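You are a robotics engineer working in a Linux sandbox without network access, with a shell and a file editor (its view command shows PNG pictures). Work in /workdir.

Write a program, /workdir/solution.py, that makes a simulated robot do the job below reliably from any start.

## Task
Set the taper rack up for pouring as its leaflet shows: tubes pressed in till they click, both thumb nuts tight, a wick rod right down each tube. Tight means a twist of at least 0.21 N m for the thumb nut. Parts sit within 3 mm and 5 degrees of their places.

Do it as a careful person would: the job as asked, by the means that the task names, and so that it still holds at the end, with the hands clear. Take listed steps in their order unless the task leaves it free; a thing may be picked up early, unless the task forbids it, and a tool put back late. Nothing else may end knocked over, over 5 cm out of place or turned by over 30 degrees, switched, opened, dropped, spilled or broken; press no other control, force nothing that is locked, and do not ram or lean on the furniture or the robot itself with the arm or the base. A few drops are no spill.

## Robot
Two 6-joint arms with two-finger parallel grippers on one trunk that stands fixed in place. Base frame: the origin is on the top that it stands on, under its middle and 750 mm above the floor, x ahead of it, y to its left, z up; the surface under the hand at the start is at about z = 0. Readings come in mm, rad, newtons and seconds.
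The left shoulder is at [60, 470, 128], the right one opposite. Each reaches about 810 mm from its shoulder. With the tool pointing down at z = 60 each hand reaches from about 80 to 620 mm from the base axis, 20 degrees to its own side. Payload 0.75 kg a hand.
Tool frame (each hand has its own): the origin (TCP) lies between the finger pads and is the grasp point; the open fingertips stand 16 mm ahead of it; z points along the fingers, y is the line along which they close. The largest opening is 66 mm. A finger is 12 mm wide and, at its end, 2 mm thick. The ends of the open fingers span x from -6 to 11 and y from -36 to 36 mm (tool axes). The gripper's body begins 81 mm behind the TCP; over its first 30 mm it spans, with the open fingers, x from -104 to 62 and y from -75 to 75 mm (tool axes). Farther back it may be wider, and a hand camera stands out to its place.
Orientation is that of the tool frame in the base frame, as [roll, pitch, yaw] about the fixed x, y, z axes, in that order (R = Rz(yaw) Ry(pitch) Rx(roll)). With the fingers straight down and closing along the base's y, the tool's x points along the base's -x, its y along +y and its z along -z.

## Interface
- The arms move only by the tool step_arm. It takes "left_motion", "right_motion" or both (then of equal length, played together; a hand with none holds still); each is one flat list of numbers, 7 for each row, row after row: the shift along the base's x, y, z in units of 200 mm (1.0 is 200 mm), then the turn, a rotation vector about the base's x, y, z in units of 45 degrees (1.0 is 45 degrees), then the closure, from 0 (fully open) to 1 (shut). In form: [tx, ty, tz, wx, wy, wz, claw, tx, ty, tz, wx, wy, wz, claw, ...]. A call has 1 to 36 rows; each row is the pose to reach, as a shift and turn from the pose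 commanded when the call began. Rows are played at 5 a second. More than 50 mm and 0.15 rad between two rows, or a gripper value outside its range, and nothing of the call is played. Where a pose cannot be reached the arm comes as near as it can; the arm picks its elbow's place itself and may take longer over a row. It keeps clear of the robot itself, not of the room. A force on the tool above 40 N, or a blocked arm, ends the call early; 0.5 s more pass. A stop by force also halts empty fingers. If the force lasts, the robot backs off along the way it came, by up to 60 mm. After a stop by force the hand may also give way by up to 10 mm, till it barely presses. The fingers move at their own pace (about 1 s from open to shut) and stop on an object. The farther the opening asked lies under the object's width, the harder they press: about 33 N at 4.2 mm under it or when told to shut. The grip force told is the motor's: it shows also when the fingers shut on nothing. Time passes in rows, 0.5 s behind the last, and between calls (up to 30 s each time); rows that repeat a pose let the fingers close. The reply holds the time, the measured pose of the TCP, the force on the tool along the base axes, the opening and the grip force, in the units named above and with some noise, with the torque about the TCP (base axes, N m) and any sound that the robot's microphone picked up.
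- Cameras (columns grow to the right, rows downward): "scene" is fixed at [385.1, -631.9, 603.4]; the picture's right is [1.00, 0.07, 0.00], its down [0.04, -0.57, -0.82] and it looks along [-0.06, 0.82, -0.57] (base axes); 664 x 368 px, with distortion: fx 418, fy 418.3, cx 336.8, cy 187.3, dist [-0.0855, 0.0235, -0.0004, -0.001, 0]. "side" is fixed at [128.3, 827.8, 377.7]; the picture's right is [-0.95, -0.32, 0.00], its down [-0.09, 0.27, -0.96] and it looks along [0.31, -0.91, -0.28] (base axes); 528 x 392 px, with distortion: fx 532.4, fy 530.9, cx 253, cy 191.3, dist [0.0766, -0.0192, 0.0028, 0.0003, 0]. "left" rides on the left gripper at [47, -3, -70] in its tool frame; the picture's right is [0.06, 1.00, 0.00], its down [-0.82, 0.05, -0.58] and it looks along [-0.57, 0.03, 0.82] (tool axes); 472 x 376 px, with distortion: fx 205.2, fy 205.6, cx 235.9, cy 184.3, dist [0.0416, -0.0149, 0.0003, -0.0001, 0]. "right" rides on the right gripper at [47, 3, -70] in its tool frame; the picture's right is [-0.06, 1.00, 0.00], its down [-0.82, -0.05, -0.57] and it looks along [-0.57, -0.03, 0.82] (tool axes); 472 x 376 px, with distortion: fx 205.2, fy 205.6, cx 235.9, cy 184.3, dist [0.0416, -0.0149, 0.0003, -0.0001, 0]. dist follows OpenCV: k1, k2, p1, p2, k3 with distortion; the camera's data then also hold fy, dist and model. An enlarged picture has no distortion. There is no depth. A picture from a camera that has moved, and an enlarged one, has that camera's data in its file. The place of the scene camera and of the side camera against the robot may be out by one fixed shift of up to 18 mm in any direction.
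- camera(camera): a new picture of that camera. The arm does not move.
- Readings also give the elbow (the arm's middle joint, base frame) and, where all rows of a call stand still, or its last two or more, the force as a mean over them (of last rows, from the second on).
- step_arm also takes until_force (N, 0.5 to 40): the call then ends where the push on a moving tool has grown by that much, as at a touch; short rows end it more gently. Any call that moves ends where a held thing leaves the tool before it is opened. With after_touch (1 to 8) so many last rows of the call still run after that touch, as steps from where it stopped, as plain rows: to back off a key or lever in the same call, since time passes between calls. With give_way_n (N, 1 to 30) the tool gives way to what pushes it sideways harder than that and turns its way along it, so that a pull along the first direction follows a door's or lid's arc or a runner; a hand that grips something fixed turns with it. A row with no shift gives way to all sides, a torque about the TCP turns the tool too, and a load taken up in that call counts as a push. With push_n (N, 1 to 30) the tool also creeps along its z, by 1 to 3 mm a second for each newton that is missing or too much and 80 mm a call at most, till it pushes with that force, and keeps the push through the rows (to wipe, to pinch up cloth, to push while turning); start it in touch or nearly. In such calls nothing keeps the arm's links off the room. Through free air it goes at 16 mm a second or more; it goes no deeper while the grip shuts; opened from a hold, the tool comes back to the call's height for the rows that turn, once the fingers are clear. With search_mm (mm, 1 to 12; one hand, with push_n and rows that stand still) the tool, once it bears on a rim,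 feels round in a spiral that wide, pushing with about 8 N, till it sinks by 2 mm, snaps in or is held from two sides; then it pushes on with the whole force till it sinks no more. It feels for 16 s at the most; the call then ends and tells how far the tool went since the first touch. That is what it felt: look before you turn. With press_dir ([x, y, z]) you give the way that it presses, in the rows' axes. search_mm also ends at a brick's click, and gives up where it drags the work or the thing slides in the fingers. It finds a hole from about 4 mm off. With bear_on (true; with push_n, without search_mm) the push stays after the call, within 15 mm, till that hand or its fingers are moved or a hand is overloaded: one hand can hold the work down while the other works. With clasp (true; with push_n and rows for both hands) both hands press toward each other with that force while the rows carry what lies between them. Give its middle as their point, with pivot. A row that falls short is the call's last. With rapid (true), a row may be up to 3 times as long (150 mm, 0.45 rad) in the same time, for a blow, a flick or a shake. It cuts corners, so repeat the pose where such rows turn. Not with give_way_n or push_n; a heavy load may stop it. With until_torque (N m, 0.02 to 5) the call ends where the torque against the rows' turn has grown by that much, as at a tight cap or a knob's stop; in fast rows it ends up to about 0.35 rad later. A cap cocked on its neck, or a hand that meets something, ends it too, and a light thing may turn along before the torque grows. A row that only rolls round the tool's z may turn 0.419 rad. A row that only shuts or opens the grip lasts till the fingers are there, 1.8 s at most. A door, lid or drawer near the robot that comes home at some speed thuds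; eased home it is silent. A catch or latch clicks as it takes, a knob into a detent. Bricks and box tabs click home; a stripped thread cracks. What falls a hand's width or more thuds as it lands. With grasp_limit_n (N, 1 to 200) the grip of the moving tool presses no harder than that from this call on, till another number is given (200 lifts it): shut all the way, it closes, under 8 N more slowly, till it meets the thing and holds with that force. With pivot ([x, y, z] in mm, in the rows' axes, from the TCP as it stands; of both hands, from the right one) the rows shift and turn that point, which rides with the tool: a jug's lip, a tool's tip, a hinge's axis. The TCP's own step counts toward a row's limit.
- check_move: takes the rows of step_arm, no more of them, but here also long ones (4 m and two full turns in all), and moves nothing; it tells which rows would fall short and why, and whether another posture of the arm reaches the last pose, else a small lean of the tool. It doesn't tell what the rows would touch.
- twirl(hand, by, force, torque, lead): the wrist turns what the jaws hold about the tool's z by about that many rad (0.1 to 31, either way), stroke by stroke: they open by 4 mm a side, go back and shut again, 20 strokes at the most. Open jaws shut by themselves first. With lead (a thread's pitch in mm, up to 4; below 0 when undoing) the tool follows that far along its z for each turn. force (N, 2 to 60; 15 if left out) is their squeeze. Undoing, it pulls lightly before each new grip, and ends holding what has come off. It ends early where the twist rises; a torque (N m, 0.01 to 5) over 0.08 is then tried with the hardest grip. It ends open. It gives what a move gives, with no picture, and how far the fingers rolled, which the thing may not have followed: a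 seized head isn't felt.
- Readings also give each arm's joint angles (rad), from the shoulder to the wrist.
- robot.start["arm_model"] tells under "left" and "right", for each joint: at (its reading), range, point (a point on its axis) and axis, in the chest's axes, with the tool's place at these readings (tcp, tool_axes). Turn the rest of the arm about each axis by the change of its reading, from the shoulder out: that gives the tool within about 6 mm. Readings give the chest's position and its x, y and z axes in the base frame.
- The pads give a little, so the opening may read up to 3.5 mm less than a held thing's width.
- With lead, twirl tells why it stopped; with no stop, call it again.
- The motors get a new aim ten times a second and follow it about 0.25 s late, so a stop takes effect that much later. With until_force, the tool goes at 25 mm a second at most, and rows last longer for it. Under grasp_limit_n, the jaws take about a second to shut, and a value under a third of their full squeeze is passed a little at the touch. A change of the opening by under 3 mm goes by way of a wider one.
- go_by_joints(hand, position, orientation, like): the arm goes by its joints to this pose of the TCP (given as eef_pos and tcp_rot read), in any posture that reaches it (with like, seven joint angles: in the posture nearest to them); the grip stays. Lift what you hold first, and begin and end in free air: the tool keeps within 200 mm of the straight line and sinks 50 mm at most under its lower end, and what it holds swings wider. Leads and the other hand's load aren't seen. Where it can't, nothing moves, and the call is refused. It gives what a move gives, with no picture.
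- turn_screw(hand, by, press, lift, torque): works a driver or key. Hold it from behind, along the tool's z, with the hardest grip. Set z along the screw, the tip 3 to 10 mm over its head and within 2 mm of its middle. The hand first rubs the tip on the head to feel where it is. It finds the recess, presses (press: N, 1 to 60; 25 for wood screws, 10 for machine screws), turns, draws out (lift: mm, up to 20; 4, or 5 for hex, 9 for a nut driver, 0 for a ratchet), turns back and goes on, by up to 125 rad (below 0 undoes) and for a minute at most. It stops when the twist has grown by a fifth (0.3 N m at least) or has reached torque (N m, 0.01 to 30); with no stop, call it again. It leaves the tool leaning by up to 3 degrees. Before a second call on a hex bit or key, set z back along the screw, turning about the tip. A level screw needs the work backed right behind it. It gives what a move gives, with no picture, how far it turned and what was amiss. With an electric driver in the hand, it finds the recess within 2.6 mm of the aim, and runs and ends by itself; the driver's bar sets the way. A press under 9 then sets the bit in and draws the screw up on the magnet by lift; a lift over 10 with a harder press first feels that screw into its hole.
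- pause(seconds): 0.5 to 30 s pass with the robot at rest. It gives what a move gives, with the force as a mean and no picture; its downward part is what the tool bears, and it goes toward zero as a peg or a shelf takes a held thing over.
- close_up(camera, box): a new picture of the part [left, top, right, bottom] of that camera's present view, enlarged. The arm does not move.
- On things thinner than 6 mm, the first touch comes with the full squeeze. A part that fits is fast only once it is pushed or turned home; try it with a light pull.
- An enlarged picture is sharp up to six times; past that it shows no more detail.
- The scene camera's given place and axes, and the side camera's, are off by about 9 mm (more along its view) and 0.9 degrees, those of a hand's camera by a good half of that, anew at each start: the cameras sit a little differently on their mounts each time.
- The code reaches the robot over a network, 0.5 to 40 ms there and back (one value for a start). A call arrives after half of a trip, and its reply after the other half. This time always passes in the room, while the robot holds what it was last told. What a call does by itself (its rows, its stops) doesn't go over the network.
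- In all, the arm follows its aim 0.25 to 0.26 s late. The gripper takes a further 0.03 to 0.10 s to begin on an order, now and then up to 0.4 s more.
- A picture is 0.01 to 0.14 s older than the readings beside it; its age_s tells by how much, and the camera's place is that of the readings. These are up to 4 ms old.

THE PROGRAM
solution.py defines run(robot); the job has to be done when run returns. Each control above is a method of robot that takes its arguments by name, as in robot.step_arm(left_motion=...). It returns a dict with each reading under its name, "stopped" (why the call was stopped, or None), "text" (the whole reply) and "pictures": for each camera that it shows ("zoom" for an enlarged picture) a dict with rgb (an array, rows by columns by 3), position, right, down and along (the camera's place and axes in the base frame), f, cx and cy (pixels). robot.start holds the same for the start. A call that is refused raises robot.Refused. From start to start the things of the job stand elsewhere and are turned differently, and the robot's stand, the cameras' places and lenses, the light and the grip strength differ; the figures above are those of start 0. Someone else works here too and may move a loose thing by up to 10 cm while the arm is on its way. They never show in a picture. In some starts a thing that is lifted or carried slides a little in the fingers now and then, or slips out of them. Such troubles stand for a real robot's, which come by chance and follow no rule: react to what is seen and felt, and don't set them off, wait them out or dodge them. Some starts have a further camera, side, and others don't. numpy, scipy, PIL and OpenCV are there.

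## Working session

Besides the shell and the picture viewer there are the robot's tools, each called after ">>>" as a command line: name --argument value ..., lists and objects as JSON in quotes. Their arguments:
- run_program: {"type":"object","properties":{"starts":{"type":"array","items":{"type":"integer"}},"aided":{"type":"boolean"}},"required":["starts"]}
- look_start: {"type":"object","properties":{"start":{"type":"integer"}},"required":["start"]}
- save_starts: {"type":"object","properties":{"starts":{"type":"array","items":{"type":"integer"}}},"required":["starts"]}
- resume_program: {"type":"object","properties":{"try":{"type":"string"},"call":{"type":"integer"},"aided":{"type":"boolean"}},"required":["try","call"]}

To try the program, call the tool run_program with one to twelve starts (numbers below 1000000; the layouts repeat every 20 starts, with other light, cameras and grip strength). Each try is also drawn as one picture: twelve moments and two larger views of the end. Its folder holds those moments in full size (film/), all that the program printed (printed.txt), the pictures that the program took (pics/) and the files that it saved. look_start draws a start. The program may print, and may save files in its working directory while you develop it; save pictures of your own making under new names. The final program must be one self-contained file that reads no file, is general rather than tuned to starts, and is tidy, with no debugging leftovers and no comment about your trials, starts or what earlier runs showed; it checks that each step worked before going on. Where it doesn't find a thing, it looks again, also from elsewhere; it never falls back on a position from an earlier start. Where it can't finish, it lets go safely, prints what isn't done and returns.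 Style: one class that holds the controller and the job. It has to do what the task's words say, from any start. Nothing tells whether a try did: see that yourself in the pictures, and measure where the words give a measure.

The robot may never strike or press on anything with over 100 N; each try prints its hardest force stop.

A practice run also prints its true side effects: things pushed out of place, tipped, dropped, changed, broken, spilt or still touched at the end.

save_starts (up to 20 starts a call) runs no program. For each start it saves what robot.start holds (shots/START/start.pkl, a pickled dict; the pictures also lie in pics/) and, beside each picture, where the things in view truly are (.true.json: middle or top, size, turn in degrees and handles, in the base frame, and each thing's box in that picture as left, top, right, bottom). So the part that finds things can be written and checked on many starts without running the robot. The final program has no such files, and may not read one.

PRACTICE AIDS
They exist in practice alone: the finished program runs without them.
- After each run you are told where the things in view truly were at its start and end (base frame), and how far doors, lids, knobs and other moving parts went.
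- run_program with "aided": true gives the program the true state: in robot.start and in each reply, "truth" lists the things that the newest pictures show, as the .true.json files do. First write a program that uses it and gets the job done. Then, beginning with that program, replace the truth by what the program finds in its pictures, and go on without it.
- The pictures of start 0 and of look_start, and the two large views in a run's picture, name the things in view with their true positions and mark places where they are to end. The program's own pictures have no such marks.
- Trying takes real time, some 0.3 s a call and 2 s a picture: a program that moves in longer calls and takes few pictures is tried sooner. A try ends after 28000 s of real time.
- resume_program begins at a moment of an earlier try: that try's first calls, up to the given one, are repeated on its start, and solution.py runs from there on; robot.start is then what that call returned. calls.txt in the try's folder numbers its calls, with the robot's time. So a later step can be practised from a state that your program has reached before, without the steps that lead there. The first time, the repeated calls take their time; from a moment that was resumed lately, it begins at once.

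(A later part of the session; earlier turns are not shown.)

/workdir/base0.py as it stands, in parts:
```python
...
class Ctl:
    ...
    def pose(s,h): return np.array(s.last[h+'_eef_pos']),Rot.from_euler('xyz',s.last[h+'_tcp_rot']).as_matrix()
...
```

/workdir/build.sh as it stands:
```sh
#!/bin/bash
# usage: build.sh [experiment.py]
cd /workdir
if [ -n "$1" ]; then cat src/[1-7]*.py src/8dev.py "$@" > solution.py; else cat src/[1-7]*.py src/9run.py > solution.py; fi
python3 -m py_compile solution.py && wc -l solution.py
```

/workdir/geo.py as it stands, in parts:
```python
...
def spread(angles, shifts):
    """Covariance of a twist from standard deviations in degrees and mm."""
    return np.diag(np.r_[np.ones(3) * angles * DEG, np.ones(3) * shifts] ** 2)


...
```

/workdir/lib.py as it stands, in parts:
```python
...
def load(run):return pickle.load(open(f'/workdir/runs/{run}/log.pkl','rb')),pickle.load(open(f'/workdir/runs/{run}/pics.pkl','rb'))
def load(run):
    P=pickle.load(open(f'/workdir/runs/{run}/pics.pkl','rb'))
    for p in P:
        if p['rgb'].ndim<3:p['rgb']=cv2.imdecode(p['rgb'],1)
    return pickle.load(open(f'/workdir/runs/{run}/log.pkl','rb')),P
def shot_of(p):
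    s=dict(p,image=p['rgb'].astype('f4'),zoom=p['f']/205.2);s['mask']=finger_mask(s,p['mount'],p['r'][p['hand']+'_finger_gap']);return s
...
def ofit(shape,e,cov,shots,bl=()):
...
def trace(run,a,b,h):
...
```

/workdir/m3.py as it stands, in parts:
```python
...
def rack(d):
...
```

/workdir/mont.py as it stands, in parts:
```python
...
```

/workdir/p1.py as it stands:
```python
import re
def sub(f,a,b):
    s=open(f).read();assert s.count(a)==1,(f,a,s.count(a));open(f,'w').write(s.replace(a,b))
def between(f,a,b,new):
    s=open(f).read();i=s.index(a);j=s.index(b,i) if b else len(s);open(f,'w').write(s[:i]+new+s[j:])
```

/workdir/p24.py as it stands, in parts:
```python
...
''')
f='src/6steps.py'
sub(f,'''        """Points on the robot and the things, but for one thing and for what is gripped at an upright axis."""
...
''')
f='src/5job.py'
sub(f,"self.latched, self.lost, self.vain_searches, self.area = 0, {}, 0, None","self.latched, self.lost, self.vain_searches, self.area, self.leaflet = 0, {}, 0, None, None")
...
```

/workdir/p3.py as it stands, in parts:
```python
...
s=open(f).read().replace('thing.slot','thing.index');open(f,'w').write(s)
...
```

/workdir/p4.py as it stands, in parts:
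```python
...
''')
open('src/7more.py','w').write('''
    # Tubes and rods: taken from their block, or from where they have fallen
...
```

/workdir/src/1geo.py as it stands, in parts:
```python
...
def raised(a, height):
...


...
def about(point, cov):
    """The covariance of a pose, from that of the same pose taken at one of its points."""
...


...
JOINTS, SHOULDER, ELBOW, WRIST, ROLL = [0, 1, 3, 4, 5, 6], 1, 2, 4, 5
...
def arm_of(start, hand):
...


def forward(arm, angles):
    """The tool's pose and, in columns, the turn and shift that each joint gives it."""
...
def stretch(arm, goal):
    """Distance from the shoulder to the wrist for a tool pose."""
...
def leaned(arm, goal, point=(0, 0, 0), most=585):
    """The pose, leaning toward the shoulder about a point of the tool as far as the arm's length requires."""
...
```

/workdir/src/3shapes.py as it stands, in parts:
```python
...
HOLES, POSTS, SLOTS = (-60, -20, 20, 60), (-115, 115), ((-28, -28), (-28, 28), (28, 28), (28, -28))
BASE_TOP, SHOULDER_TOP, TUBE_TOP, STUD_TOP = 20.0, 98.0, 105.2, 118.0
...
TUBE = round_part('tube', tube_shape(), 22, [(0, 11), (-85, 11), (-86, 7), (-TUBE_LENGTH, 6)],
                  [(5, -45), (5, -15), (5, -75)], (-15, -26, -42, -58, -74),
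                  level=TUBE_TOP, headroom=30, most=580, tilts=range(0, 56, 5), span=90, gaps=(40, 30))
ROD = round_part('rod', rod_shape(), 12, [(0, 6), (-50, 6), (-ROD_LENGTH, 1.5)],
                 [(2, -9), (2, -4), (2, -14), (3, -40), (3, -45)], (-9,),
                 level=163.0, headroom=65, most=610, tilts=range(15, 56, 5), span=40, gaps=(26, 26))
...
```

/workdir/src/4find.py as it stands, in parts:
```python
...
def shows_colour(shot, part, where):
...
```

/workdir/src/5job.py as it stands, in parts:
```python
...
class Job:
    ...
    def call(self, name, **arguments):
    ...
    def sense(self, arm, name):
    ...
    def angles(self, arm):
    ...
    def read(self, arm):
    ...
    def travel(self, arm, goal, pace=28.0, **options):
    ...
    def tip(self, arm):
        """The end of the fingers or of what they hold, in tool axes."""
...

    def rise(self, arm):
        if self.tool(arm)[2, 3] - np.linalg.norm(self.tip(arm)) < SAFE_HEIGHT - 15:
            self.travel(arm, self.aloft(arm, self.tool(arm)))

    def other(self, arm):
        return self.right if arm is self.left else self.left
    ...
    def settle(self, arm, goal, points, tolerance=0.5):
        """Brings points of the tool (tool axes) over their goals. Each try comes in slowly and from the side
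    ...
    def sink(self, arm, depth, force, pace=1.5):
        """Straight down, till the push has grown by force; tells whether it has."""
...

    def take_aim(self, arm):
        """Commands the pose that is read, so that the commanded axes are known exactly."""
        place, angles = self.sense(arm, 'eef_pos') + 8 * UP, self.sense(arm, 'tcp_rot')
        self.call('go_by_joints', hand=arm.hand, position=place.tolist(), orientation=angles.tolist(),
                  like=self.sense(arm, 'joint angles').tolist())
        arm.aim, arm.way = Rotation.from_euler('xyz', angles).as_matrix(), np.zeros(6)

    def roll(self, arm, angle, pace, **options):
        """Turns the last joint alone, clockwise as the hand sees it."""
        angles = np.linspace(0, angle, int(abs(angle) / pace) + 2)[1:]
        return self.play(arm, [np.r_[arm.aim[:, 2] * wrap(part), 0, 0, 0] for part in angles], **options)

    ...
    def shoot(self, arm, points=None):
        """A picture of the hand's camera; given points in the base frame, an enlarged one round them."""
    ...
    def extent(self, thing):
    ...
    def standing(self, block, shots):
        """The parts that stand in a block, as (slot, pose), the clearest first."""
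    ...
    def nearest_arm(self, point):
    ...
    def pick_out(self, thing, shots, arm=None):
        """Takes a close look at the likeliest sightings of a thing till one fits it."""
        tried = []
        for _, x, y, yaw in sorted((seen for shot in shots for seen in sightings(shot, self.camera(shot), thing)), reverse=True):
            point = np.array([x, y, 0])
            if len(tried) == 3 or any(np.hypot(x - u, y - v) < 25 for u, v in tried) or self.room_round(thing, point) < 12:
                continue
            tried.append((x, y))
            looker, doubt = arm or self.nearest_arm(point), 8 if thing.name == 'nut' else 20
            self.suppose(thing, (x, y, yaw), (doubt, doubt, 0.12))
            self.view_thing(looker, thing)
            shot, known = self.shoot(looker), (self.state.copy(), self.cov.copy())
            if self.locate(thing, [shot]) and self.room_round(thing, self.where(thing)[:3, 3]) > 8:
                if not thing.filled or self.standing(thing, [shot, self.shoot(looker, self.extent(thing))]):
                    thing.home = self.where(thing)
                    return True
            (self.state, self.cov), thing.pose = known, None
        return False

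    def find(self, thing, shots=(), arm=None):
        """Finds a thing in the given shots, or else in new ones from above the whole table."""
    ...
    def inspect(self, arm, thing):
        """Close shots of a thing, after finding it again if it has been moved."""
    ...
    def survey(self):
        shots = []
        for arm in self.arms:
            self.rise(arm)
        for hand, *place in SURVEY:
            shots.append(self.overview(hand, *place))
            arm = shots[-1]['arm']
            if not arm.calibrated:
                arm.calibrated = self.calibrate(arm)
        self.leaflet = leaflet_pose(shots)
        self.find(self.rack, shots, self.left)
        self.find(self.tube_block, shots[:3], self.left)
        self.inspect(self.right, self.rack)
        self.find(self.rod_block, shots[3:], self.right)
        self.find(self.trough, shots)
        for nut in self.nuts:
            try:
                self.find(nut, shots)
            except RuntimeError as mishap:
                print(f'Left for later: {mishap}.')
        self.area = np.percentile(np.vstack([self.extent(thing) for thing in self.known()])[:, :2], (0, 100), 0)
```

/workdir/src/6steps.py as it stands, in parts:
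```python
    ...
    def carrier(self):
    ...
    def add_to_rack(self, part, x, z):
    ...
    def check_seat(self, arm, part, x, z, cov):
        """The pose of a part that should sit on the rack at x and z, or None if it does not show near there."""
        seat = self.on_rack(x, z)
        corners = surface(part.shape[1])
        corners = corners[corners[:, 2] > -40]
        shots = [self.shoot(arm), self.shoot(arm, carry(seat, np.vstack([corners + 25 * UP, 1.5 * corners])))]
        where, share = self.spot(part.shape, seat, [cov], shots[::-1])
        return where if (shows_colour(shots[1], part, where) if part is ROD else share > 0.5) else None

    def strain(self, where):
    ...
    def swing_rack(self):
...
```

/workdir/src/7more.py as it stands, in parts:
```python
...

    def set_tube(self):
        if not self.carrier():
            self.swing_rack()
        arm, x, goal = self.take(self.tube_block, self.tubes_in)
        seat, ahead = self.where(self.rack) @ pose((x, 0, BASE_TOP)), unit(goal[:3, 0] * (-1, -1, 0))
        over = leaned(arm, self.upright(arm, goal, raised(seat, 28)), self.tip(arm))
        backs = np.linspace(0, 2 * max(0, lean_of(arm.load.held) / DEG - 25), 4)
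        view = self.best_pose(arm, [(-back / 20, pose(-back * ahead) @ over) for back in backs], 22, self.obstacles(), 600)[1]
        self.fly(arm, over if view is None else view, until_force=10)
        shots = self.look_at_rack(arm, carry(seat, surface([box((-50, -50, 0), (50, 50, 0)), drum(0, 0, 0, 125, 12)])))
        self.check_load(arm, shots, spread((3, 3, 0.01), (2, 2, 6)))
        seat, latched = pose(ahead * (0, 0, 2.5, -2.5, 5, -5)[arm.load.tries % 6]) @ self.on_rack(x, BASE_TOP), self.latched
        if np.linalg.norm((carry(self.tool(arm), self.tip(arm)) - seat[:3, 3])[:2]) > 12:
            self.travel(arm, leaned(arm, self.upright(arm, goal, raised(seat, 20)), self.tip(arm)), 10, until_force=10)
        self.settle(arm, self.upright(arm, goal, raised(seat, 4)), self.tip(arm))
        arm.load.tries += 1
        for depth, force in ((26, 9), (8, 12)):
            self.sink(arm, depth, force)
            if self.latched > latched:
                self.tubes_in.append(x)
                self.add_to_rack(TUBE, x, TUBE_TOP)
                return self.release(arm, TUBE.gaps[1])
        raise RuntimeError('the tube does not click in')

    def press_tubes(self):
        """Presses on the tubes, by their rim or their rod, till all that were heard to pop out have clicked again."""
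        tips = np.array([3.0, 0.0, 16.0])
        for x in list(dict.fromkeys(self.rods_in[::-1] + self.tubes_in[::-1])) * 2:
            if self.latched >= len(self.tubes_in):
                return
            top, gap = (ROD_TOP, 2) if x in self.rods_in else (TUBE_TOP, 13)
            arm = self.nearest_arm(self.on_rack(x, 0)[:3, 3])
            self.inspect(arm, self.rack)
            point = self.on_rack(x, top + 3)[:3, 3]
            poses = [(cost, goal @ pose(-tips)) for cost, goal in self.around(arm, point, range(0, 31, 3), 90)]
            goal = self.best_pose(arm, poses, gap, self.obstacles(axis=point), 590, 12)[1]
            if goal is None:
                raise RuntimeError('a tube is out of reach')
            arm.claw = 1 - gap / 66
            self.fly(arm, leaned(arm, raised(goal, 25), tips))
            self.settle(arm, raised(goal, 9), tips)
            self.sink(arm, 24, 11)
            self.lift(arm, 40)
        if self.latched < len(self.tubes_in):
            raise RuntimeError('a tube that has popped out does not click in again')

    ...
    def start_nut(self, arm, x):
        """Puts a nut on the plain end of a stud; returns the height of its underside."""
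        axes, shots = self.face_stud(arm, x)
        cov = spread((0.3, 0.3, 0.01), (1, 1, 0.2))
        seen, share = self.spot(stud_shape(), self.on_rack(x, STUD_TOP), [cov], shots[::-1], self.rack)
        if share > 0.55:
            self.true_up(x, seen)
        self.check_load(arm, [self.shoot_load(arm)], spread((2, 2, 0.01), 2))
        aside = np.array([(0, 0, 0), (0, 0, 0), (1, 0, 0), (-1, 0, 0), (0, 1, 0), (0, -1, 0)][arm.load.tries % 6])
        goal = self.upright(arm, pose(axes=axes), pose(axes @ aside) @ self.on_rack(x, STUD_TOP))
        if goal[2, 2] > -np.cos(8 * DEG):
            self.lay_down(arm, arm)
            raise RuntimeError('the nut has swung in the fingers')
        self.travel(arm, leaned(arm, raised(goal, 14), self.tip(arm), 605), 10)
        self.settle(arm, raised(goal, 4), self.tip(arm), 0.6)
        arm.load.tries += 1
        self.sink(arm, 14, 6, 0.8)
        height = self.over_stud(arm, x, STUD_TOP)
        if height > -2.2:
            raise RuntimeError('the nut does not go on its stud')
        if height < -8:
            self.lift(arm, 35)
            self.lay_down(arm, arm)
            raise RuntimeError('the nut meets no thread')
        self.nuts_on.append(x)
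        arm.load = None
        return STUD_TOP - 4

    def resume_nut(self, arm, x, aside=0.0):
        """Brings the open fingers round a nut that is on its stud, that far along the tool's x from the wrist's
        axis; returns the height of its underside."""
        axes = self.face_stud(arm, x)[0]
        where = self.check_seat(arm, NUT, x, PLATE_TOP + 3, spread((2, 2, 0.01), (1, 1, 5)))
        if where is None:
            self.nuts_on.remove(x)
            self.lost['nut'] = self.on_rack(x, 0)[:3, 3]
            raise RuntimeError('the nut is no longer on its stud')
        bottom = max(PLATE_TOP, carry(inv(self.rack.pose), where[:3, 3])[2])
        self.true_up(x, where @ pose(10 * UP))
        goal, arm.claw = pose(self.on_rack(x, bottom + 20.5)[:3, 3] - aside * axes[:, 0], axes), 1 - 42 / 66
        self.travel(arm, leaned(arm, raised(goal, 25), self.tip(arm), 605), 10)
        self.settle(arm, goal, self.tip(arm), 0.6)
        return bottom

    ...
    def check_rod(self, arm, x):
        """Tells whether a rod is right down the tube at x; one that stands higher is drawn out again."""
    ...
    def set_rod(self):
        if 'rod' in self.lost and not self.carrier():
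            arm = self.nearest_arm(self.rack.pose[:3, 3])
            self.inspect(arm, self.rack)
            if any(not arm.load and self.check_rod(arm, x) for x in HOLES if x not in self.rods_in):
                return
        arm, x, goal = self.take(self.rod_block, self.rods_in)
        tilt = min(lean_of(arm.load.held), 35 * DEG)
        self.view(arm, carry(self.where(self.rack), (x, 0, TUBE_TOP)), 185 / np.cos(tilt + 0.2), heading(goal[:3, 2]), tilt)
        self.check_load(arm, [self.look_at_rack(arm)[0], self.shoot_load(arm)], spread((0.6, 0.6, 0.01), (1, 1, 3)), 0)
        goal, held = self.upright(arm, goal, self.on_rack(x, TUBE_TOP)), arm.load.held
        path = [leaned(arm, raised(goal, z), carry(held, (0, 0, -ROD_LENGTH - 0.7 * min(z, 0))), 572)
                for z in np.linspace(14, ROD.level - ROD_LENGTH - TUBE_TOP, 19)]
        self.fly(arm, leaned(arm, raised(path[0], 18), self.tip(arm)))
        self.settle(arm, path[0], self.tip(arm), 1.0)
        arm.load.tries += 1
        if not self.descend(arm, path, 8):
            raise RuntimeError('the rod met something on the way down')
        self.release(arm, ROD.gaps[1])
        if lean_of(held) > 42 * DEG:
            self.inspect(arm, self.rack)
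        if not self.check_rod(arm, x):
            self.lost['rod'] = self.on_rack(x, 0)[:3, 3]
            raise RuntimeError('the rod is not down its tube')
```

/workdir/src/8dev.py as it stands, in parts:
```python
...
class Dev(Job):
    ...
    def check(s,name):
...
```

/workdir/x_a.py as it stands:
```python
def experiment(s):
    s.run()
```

```bash
cd /workdir && grep -v "TRUE\|  spot" runs/031_start25/out.txt | cut -c1-220 | sed -n 1,90p
```

```text
#0 t0 ===== survey
#19 t21 locate left rack True 0.86 [312.32 111.81  84.18] moved [-0.68  0.95  0.22  2.06 -8.14  0.49]
#21 t26 locate left tube block True 0.65 [ 299.72 -111.65   -2.  ] moved [ -0.04  -0.33  -2.63  17.12 -12.42   0.54]
#24 t32 locate left tube block True 0.96 [339.93 359.26  62.87] moved [ 0.1  -0.04 -3.29 12.19  2.49 -0.71]
#29 t39 locate right rack True 0.84 [313.42 109.94  83.78] moved [ 0.73 -1.87 -1.64  9.4   0.1   4.26]
#31 t44 locate right rod block True 0.98 [ 303.69 -113.4    86.6 ] moved [-0.01  0.11  2.52  2.11 -3.23 -0.79]
#35 t52 locate left trough True 0.84 [202.67 134.24  79.41] moved [ 0.04 -0.01  1.44 -1.2  -2.92  0.25]
#38 t62 locate right nut True 0.75 [ 204.69 -141.85    0.  ] moved [0.05 0.02 0.06 0.91 5.06 0.27]
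#41 t71 locate left nut True 0.80 [106.57 295.84   0.  ] moved [-0.01  0.01 -0.02 -1.43 -4.57  0.24]
#41 t71 ===== set_tube
#44 t80 locate left tube block True 0.93 [340.67 359.67  62.41] moved [ 0.24 -0.01 -0.01  0.68  0.63 -0.08]
#49 t88   settle 1 [ 0.09  0.63 -0.07] stretch 341 tilt 0
#51 t92   grasp miss [-0.2  -0.03 -0.15 -1.67 -0.88 -2.44] held [ -0.79  -0.05 -17.22]
#52 t94   lift 45 [ 0.05  0.25 -0.1  -0.08 -0.28 45.67] gap 20.8 grip 32.7 F [-0.7 -0.5 -2.7]
#57 t105 locate left rack True 0.90 [313.66 109.74  83.96] moved [-0.15  0.02  0.07 -0.23 -1.24  0.01]
#57 t105   load 0.85 [-0.06 -0.33 -0.   -0.11 -0.11  0.46] tip [-0.52  0.48 78.31] lean 0.2
#66 t127   settle 9 [ 0.89 -0.56  0.64] stretch 516 tilt 0
#67 t130    step_arm STOP stopped in row 14 (left hand): until_force HEARD snap
#67 t130   sink (26, 9) [ -0.12   0.83 -16.18] F [-1.7  2.  -5. ] latched 1
#69 t133   lift 45 [-0.69 -0.07 -0.23  1.24 -2.39 52.97] gap 29.7 grip 0.1 F [ 0.6 -0.3 -3.2]
#69 t133 ===== set_tube
#73 t140 locate left tube block True 0.96 [340.12 359.49  62.58] moved [ 0.08 -0.    0.07  0.03  0.43 -0.27]
#80 t152   settle 3 [-0.22 -0.07 -0.14] stretch 337 tilt 0
#82 t155   grasp miss [ 0.33  0.4  -0.41 -0.87 -0.69 -1.71] held [ -1.51   0.04 -17.26]
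#83 t158   lift 45 [ 0.1  -0.06  0.12  1.1  -0.89 47.15] gap 21.0 grip 32.9 F [ 0.1  0.8 -1.8]
#88 t168 locate left rack True 0.93 [312.83 109.65  84.05] moved [ 0.01 -0.02  0.    0.02  0.98  0.14]
#88 t168   load 0.82 [-0.25 -0.14 -0.   -0.06  0.12  0.55] tip [-2.21 -0.05 78.19] lean -0.5
#94 t183   settle 6 [-0.5   0.1   0.48] stretch 488 tilt 1
#95 t186    step_arm STOP stopped in row 15 (left hand): until_force HEARD snap
#95 t186   sink (26, 9) [  0.59   0.23 -15.43] F [0.4 1.1 1.8] latched 2
#97 t189   lift 45 [-0.29 -0.25  0.    1.25 -3.17 51.19] gap 29.9 grip 0.1 F [ 0.3  0.5 -1.6]
#97 t189 ===== set_tube
#101 t196 locate left tube block True 0.95 [340.53 359.42  62.55] moved [ 0.08 -0.01 -0.15  0.25 -0.16  0.09]
#106 t205   settle 1 [ 0.3  -0.07 -0.7 ] stretch 387 tilt 0
#108 t208   grasp miss [ 0.33  0.24 -0.51 -1.13  2.05 -0.6 ] held [ -0.44   0.08 -15.3 ]
#109 t210   lift 45 [-0.11 -0.03 -0.    0.23 -0.61 45.33] gap 20.8 grip 32.9 F [ 1.   0.2 -2.7]
#112 t220    step_arm STOP stopped in row 5 (left hand): the held thing left the tool HEARD thud
Trying again: the tube has left the fingers.
#112 t220 ===== set_tube
#115 t224 locate left tube block True 0.93 [340.11 359.54  62.95] moved [ 0.15 -0.    0.38 -0.06  0.88  0.05]
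#119 t235   scan tube [317.55 129.5    0.  ] (350, 150) 14.7s 0.32 [448. 189.  11.] [ 0.13  0.99 -0.03]; 0.30 [452. 176.  12.] [-0.3  -0.96  0.01]; 0.29 [451. 176.  13.] [ 0.33  0.94 -0.06]; 0.29 [485. 169.  11.] [-0.33 
#123 t246   scan tube [448.01 189.2   10.68] (230, 25) 16.0s 0.25 [451. 195.  12.] [-0.12 -0.99 -0.  ]; 0.24 [447. 193.   9.] [ 0.1   0.99 -0.02]; 0.24 [446. 179.   6.] [-0.11 -0.99 -0.  ]; 0.24 [478. 179.  13.] [ 0.32  
#123 t246   confirm (array([470.56, 171.36,  16.22]), array([ 0.35,  0.93, -0.13]))
#123 t246   plan_grip left 12 inf None 0.1s
#123 t246   plan_grip right 12 inf None 0.1s
#123 t246   plan_grip left 100 10.3 ('lean -100 tilt 12', array([ -8.85,   1.85, -77.62])) 0.5s
#123 t246   plan_grip right 100 inf None 0.7s
#129 t265   settle 2 [-0.14 -0.64  0.23] stretch 383 tilt 0
#131 t268   grasp miss [ 0.31 -0.21 -0.48  1.43  1.83  0.98] held [ -0.2    0.1  -14.08]
#132 t271   lift 45 [ 0.03  0.3   0.11  1.33 -0.82 44.13] gap 20.9 grip 32.6 F [ 1.1 -0.2 -4.2]
#135 t279    step_arm STOP stopped in row 5 (left hand): until_force HEARD None
#137 t279 locate left rack True 0.72 [312.22 109.59  84.06] moved [ 0.18  0.   -0.11  0.04  1.39  0.5 ]
#137 t279   load 0.81 [-0.14  0.02 -0.    0.05  0.11 -0.51] tip [ 0.26 -0.55 82.43] lean 0.2
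#138 t283    step_arm STOP None HEARD snap
Trying again: the hand met something in its way.
#139 t285    step_arm STOP None HEARD pop
#139 t285 ===== set_tube
#142 t292    step_arm STOP stopped in row 7 (left hand): until_force HEARD None
#144 t292 locate left rack True 0.72 [312.16 109.55  83.94] moved [ 0.12  0.01 -0.11  0.07  0.59  0.41]
#144 t292   load 0.65 [-16.2    2.99  -0.1    1.03  15.18 -19.24] tip [-11.29  -4.52  97.74] lean -16.0
#145 t297    step_arm STOP None HEARD snap
Trying again: the hand met something in its way.
#146 t298 ===== set_tube
#151 t306 locate left rack True 0.71 [311.43 109.57  84.03] moved [ 0.02 -0.06  0.13  0.05  0.81 -0.6 ]
#151 t306   load 0.63 [-0.06  0.58  0.    0.33  0.72 -3.49] tip [-11.65  -5.36 101.22] lean -16.1
Trying again: the hand met something in its way.
#153 t312 ===== set_tube
#158 t321 locate left rack True 0.88 [311.75 109.65  84.46] moved [ 0.21  0.18  0.12 -0.33  0.04  0.03]
#158 t321   load 0.65 [0.29 0.19 0.   0.04 0.52 0.67] tip [-10.5   -5.61 100.83] lean -15.8
Trying again: the hand met something in its way.
#160 t327 ===== set_tube
#165 t335 locate left rack True 0.89 [311.77 109.78  84.44] moved [ 0.07  0.05 -0.1   0.02  0.14  0.08]
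#165 t335   load 0.65 [-0.07  0.16  0.    0.07  0.24 -0.66] tip [-10.56  -5.85 101.49] lean -15.9
Trying again: the hand met something in its way.
#167 t341 ===== set_tube
#172 t350 locate left rack True 0.79 [311.73 109.74  84.61] moved [ 0.16  0.1   0.05 -0.28  0.44  0.29]
#172 t350   load 0.64 [ 0.04  0.53  0.    0.11  1.06 -0.16] tip [ -9.51  -6.65 101.88] lean -15.8
Trying again: the hand met something in its way.
#174 t356 ===== set_tube
#178 t363 locate left rack True 0.89 [311.95 109.75  84.62] moved [ 0.04  0.04 -0.03 -0.08 -0.16 -0.1 ]
#178 t363   load 0.63 [ 0.72  1.22  0.   -0.32  1.37 -6.82] tip [ -8.86  -9.61 108.9 ] lean -15.1
#181 t372    step_arm STOP None HEARD pop
#183 t376    step_arm STOP None HEARD snap
#185 t380    step_arm STOP None HEARD pop
#188 t387   settle 10 [-0.75  0.05 -0.31] stretch 534 tilt 16
#189 t388    step_arm STOP stopped in row 4 (left hand): until_force HEARD None
#189 t388   sink (26, 9) [-0.6   1.5  -0.27] F [-2.9  4.4 -1.4] latched 2
#190 t390    step_arm STOP None HEARD snap
#190 t390   sink (8, 12) [ 1.2  -2.39 -1.06] F [-1.2  1.   5.6] latched 3
Giving up: the tube does not click in.
```

```bash
cd /workdir && export OMP_NUM_THREADS=1 OPENBLAS_NUM_THREADS=1; grep -v "TRUE" runs/031_start28/out.txt | cut -c1-200 | grep -B22 -A22 "met something"; python3 -c "
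from lib import *
trace('031_start28',215,232,'right');trace('031_start28',215,232,'left')
r=pickle.load(open('shots/0/start.pkl','rb'));a=arm_of(r,'right')
for e in (.2,.3,.4,.5,.6,.7,.8,.9,1):print(e,stretch(a,forward(a,np.array([1,.6,e,0,1.8,1]))[0]))
"
```

```text
#189 t359   over stud [-0.71 -0.86 10.66] gap 26.7 grip 8.3
#193 t366   over stud [-0.83 -0.3   9.76] gap 27.7 grip 8.4
#194 t369    stroke 5.6 roll -160 [] F [ 1.1 -0.5  0.9] M [ 0.15 -0.01  0.  ] gap 27.5
#194 t369   over stud [-0.71 -0.5   9.24] gap 27.5 grip 8.9
#198 t376   over stud [-0.33  0.35  8.54] gap 27.3 grip 8.8
#199 t380    stroke 5.6 roll -160 [] F [ 0.1 -0.1  1.1] M [ 0.08 -0.12  0.03] gap 26.7
#199 t380   over stud [-0.42  0.53  8.13] gap 26.7 grip 8.5
#203 t387   over stud [-0.42  0.03  7.44] gap 27.3 grip 9.1
#204 t390    stroke 5.6 roll -160 [] F [ 1.8 -1.9  0.9] M [0.05 0.03 0.06] gap 27.3
#204 t390   over stud [-0.42  0.14  7.12] gap 27.3 grip 8.8
#208 t397   over stud [-0.45  0.32  6.62] gap 27.4 grip 8.2
#209 t401    stroke 5.6 roll -160 [] F [-1.6  3.  -0.5] M [ 0.02 -0.14  0.  ] gap 26.6
#209 t401   over stud [-0.35  0.57  5.92] gap 26.6 grip 9.0
#213 t408   over stud [0.09 0.31 5.72] gap 27.6 grip 8.0
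#214 t412    step_arm STOP stopped in row 11 (left hand): the torque grew by the amount asked HEARD None
#214 t412    stroke 5.6 roll -45 [] F [ 0.7  0.8 -0.7] M [ 0.02 -0.01 -0.06] gap 27.0
#214 t412   over stud [0.81 0.66 5.41] gap 27.0 grip 8.1
#216 t415   lift 45 [-0.45 -0.58 -0.    1.48 -0.4  50.98] gap 42.0 grip 0.1 F [-0.1 -0.2 -2.3]
#220 t420 locate left rack True 0.79 [387.38  79.66  85.75] moved [0.12 0.   0.02 0.04 0.49 0.35]
#222 t420   spot 0.84 [-0.58  0.48  0.    0.21  0.16 -3.57]
seat nut 115 [ 0.2  0.2 -3.6]
#222 t420   true_up [ 0.3   0.26 -2.58]
Trying again: the hand met something in its way.
#226 t429 ===== set_nut
#230 t430 locate left rack True 0.76 [387.34  79.41  85.65] moved [ 0.04  0.04 -0.11 -0.4   0.2   0.25]
#232 t430   spot 0.79 [-0.46  0.15  0.   -0.14 -0.42 -3.42]
seat nut 115 [-0.1 -0.4 -3.4]
#232 t430   true_up [-0.12 -0.34 -2.42]
#236 t441   settle 3 [-0.53 -0.3   0.28] stretch 478 tilt 0
#237 t443   over stud [0.1  0.53 4.48] gap 27.7 grip 8.0
#238 t445    step_arm STOP stopped in row 3 (left hand): the torque grew by the amount asked HEARD None
#238 t445    stroke 3.4 roll -19 [] F [-0.9  1.2 -1.4] M [-0.12 -0.05 -0.09] gap 27.1
#238 t445   over stud [-0.29  0.37  4.08] gap 27.1 grip 9.3
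#240 t448   lift 45 [-0.3  -0.4   0.12  1.39 -1.3  50.17] gap 41.9 grip 0.1 F [ 1.   0.2 -1.5]
#244 t452 locate left rack True 0.80 [387.39  79.6   85.7 ] moved [ 0.06 -0.01  0.04  0.27  0.22  0.08]
#246 t452   spot 0.82 [-0.49  0.49  0.    0.2   0.17 -3.49]
seat nut 115 [ 0.2  0.2 -3.5]
#246 t452   true_up [ 0.29  0.26 -2.49]
#249 t461   settle 2 [ 0.1   0.49 -1.18] stretch 479 tilt 0
#251 t463   over stud [-0.77 -1.53  3.61] gap 26.9 grip 31.2
#252 t464    stroke 0.8 roll -13 [] F [-1.1 -0.9  0.7] M [-0.03 -0.1   0.12] gap 26.9
#252 t464   over stud [-1.59 -0.96  3.72] gap 26.9 grip 31.4
#254 t468   lift 45 [-0.05 -0.04  0.    0.8  -0.51 46.45] gap 42.0 grip 0.2 F [-0.7  0.6 -2.2]
#258 t471 locate left rack True 0.78 [387.22  79.54  85.7 ] moved [ 0.09  0.05 -0.02 -0.24  0.57  0.45]
#260 t471   spot 0.84 [-0.68  0.4   0.    0.23  0.14 -3.65]
215 2 [0. 0. 0.] 0.36 [390.9, 196.9, 127.6] [1.1, -0.6, 0.4] 42.0 [0.686, 0.284, 0.0, 1.529, 0.007, 1.346, -0.782]   []
216 8 [ 0.43 -0.29 60.51] 0.36 [392.5, 196.4, 178.4] [-0.1, -0.2, -2.3] 42.0 [0.686, 0.255, 0.0, 1.4, 0.007, 1.494, -0.782]   []
217 17 [24.99  4.08  0.02] 0.00 [416.0, 198.6, 189.3] [-3.3, 3.7, -1.5] 65.7 [0.665, 0.339, 0.0, 1.239, -0.031, 1.606, 0.529]   []
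223 6 [-23.01  -4.02 -34.98] 0.36 [393.8, 195.6, 149.8] [3.6, -2.5, 0.5] 41.9 [0.686, 0.278, 0.0, 1.464, 0.003, 1.415, 0.548]   []
224 8 [  1.47   3.37 -34.95] 0.36 [389.2, 188.9, 138.0] [-2.5, -2.9, 19.7] 41.5 [0.705, 0.265, 0.0, 1.52, 0.003, 1.339, 0.559]   []
225 2 [0. 0. 0.] 0.19 [394.6, 198.5, 124.5] [0.4, -0.5, 0.3] 53.3 [0.682, 0.29, 0.0, 1.531, -0.003, 1.335, 0.55]   []
226 3 [ 0.28 -0.27 67.07] 0.19 [393.8, 199.1, 177.3] [-0.2, -0.2, -2.5] 53.3 [0.682, 0.257, 0.0, 1.401, -0.003, 1.497, 0.55]   []
227 2 [20.84 -2.11  1.14] 0.00 [413.1, 197.8, 188.8] [-4.4, 2.4, -1.4] 65.9 [0.656, 0.309, 0.0, 1.286, 0.002, 1.557, 0.517]   []
0.2 605.9312187511837
0.3 605.1192433833335
0.4 602.7949260760103
0.5 598.9640780524481
0.6 593.6362771973568
0.7 586.8248441959756
0.8 578.5468093554382
0.9 568.8228701983181
1 557.6773399443808
```

```bash
cd /workdir && cp -r src old/src24 && cat > p25.py <<'EOF'
from p1 import *
J,S,M='src/5job.py','src/6steps.py','src/7more.py'
sub(J,'''    def rise(self, arm):
''','''    def rise(self, arm):
        """Up into the free air. Rows could drive a nearly straight elbow against its stop, so that is bent first."""
        if self.angles(arm)[ELBOW] < 0.45:
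            self.take_aim(arm, 580)
''')
between(J,'    def take_aim(self','    def roll(self','''    def take_aim(self, arm, most=600):
        """Commands a pose just above the one that is read, so that the commanded axes are known exactly."""
        goal = leaned(arm, raised(self.read(arm), 8), self.tip(arm), most)
        self.call('go_by_joints', hand=arm.hand, position=goal[:3, 3].tolist(),
                  orientation=Rotation.from_matrix(goal[:3, :3]).as_euler('xyz').tolist(),
                  like=self.sense(arm, 'joint angles').tolist())
        arm.aim, arm.way = goal[:3, :3], np.zeros(6)

''')
sub(J,'''                if not thing.filled or self.standing(thing, [shot, self.shoot(looker, self.extent(thing))]):
''','''                parts = self.standing(thing, [shot, self.shoot(looker, self.extent(thing))]) if thing.filled else []
                if 2 * len(parts) >= len(thing.filled):
''')
sub(J,'''        self.find(self.tube_block, shots[:3], self.left)
        self.inspect(self.right, self.rack)
        self.find(self.rod_block, shots[3:], self.right)
''','''        self.inspect(self.right, self.rack)
        self.find(self.rod_block, shots[3:], self.right)
        self.find(self.tube_block, shots[:3], self.left)
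''')
sub(M,'''    def set_tube(self):
        if not self.carrier():
            self.swing_rack()
''','''    def check_tube(self, arm, x):
        """Tells whether a tube stands in the hole at x; press_tubes sees to its click."""
        if self.check_seat(arm, TUBE, x, TUBE_TOP + 2, about(TUBE.tip, spread((2, 2, 0.01), (0.7, 0.7, 2)))) is None:
            return False
        self.tubes_in.append(x)
        self.add_to_rack(TUBE, x, TUBE_TOP)
        return True

    def set_tube(self):
        if self.fell_home(TUBE, self.tubes_in, self.check_tube):
            return
        if not self.carrier():
            self.swing_rack()
''')
sub(M,'''        if 'rod' in self.lost and not self.carrier():
            arm = self.nearest_arm(self.rack.pose[:3, 3])
            self.inspect(arm, self.rack)
            if any(not arm.load and self.check_rod(arm, x) for x in HOLES if x not in self.rods_in):
                return
''','''        if self.fell_home(ROD, self.rods_in, self.check_rod):
            return
''')
sub(M,'''    # Tubes

''','''    def fell_home(self, part, done, check):
        """Tells whether a part that has been lost has fallen into one of its places that are not done."""
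        if part.name not in self.lost or self.carrier():
            return False
        arm = self.nearest_arm(self.rack.pose[:3, 3])
        self.inspect(arm, self.rack)
        return any(not arm.load and check(arm, x) for x in HOLES if x not in done)

    # Tubes

''')
sub(M,'''till all that were heard to pop out have clicked again."""''','''till as many clicks as tubes have been heard to hold."""''')
sub(M,"'a tube that has popped out does not click in again'","'a tube that stands loose does not click in'")
sub(M,'''        self.travel(arm, leaned(arm, raised(goal, 14), self.tip(arm), 605), 10)
        self.settle(arm, raised(goal, 4), self.tip(arm), 0.6)
        arm.load.tries += 1
        self.sink(arm, 14, 6, 0.8)
''','''        try:
            self.travel(arm, leaned(arm, raised(goal, 14), self.tip(arm), 600), 10)
            self.settle(arm, raised(goal, 4), self.tip(arm), 0.6)
            arm.load.tries += 1
            self.sink(arm, 14, 6, 0.8)
        finally:
            if not arm.load:  # a nut that slips out here may land on the stud; resume_nut looks for it there
                self.nuts_on.append(x)
''')
sub(M,'''axes), 1 - 42 / 66
        self.travel(arm, leaned(arm, raised(goal, 25), self.tip(arm), 605), 10)''','''axes), 1 - 46 / 66
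        self.travel(arm, leaned(arm, raised(goal, 25), self.tip(arm), 600), 10)''')
EOF
python3 p25.py && ./build.sh x_a.py; cat > w10.py <<'EOF'
from lib import *
# share of a tube fit at empty and at filled holes, in inspect shots of the rack
import sys
for run in sys.argv[1:]:
    L,P=load(run);F=pickle.load(open(f'runs/{run}/fits.pkl','rb'));PN={p['n']:p for p in P}
    for f in F:
        if f['who']=='locate' and len(f['shape'][1])>=5 and f['shape'][1][0][2][0]>134 and len(f['shape'][1])<14 and len(f['ns'])==2:
            shots=[shot_of(PN[n]) for n in f['ns']];sol=f['shape'][1];filled=[s[1][0] for s in sol[5::2]];out=[]
            for x in HOLES:
                bl=list(f['blockers'])+[([s for s in sol if not(s[0]=='drum' and s[1][0]==x)],f['seen'],1.0)]
                e=f['seen']@pose((x,0,TUBE_TOP+2));r=ofit(TUBE.shape,e,about(TUBE.tip,spread((2,2,.01),(.7,.7,2))),shots[::-1],bl)
                out.append('%s%.2f'%('*' if x in filled else ' ',r[1]))
            print(run,f['ns'],*out)
EOF
export OMP_NUM_THREADS=1 OPENBLAS_NUM_THREADS=1; for r in 25 22 23 24 27 28 66 72; do python3 w10.py 031_start$r; done
```

```text
2089 solution.py
031_start25 [28, 29]  0.16  0.21  0.32  0.42
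031_start25 [56, 57]  0.40  0.42  0.32  0.00
031_start25 [87, 88] *0.00  0.38  0.35  0.00
031_start25 [136, 137] *0.00 *0.78  0.95  0.26
031_start25 [143, 144] *0.00 *0.00  0.89  0.38
031_start25 [150, 151] *0.00 *0.27  0.00  0.38
031_start25 [157, 158] *0.00 *0.00  0.00  0.52
031_start25 [164, 165] *0.00 *0.00  0.00  0.32
031_start25 [171, 172] *0.00 *0.68  0.00  0.44
031_start25 [177, 178] *0.00 *0.64  0.00  0.38
031_start22 [28, 29]  0.22  0.12  0.13  0.30
031_start22 [57, 58]  0.35  0.32  0.00  0.00
031_start22 [85, 86] *0.69  0.36  0.42  0.00
031_start22 [110, 111] *0.00 *0.00  0.31  0.32
031_start22 [132, 133] *0.00 *0.00 *0.84  0.34
031_start22 [156, 157] *0.76 *0.00 *0.00 *0.00
031_start23 [28, 29]  0.09  0.21  0.14  0.55
031_start23 [59, 60]  0.42  0.28  0.00  0.00
031_start23 [86, 87] *0.85  0.40  0.33  0.00
031_start23 [109, 110] *0.00 *0.00  0.38  0.29
031_start23 [136, 137] *0.80 *0.61 *0.70  0.53
031_start23 [159, 160] *0.80 *0.00 *0.00 *0.87
031_start24 [25, 26]  0.18  0.14  0.22  0.29
031_start24 [54, 55]  0.45  0.12  0.00  0.00
031_start24 [78, 79] *0.85  0.64  0.40  0.00
031_start24 [102, 103] *0.00 *0.80  0.51  0.34
031_start24 [128, 129] *0.00 *0.00 *0.85  0.52
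031_start24 [151, 152] *0.78 *0.00 *0.00 *0.00
031_start27 [25, 26]  0.10  0.11  0.15  0.28
031_start27 [61, 62]  0.16  0.15  0.18  0.28
031_start27 [89, 90]  0.39  0.17  0.13  0.00
031_start27 [113, 114] *0.77  0.56  0.29  0.00
031_start27 [137, 138] *0.00 *0.89  0.63  0.36
031_start27 [159, 160] *0.00 *0.00 *0.00  0.57
031_start27 [181, 182] *0.81 *0.00 *0.00 *0.81
031_start28 [25, 26]  0.23  0.19  0.21  0.37
031_start28 [53, 54]  0.49  0.16  0.11  0.00
031_start28 [75, 76] *0.00  0.39  0.39  0.14
031_start28 [100, 101] *0.00 *0.00  0.44  0.41
031_start28 [123, 124] *0.00 *0.00 *0.00  0.45
031_start28 [146, 147] *0.81 *0.00 *0.00 *0.87
031_start66 [25, 26]  0.27  0.26  0.28  0.48
031_start66 [41, 42]  0.25  0.19  0.32  0.48
031_start66 [58, 59]  0.19  0.14  0.25  0.43
031_start66 [76, 77]  0.36  0.39  0.00  0.00
031_start66 [102, 103] *0.75  0.52  0.28  0.00
031_start66 [126, 127] *0.00 *0.00  0.26  0.37
031_start66 [148, 149] *0.00 *0.00 *0.00  0.21
031_start66 [172, 173] *0.79 *0.00 *0.00 *0.00
031_start72 [25, 26]  0.28  0.28  0.15  0.44
031_start72 [40, 41]  0.32  0.18  0.20  0.29
031_start72 [58, 59]  0.42  0.28  0.23  0.38
031_start72 [75, 76]  0.58  0.38  0.00  0.00
031_start72 [100, 101] *0.00  0.51  0.35  0.00
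031_start72 [123, 124] *0.84 *0.00  0.00  0.37
031_start72 [149, 150] *0.00 *0.00 *0.00  0.00
031_start72 [172, 173] *0.81 *0.00 *0.00 *0.90
```

```bash
cd /workdir && cat > p26.py <<'EOF'
from p1 import *
J,S,M='src/5job.py','src/6steps.py','src/7more.py'
sub(S,'''        return where if (shows_colour(shots[1], part, where) if part is ROD else share > 0.5) else None
''','''        shown = shows_colour(shots[1], part, where) if part is ROD else share > (0.68 if part is TUBE else 0.5)
        return where if shown else None
''')
sub(M,'''        return any(not arm.load and check(arm, x) for x in HOLES if x not in done)
''','''        if any(not arm.load and check(arm, x) for x in HOLES if x not in done):
            del self.lost[part.name]
        return part.name not in self.lost
''')
EOF
python3 p26.py && ./build.sh x_a.py
```

```text
2092 solution.py
```

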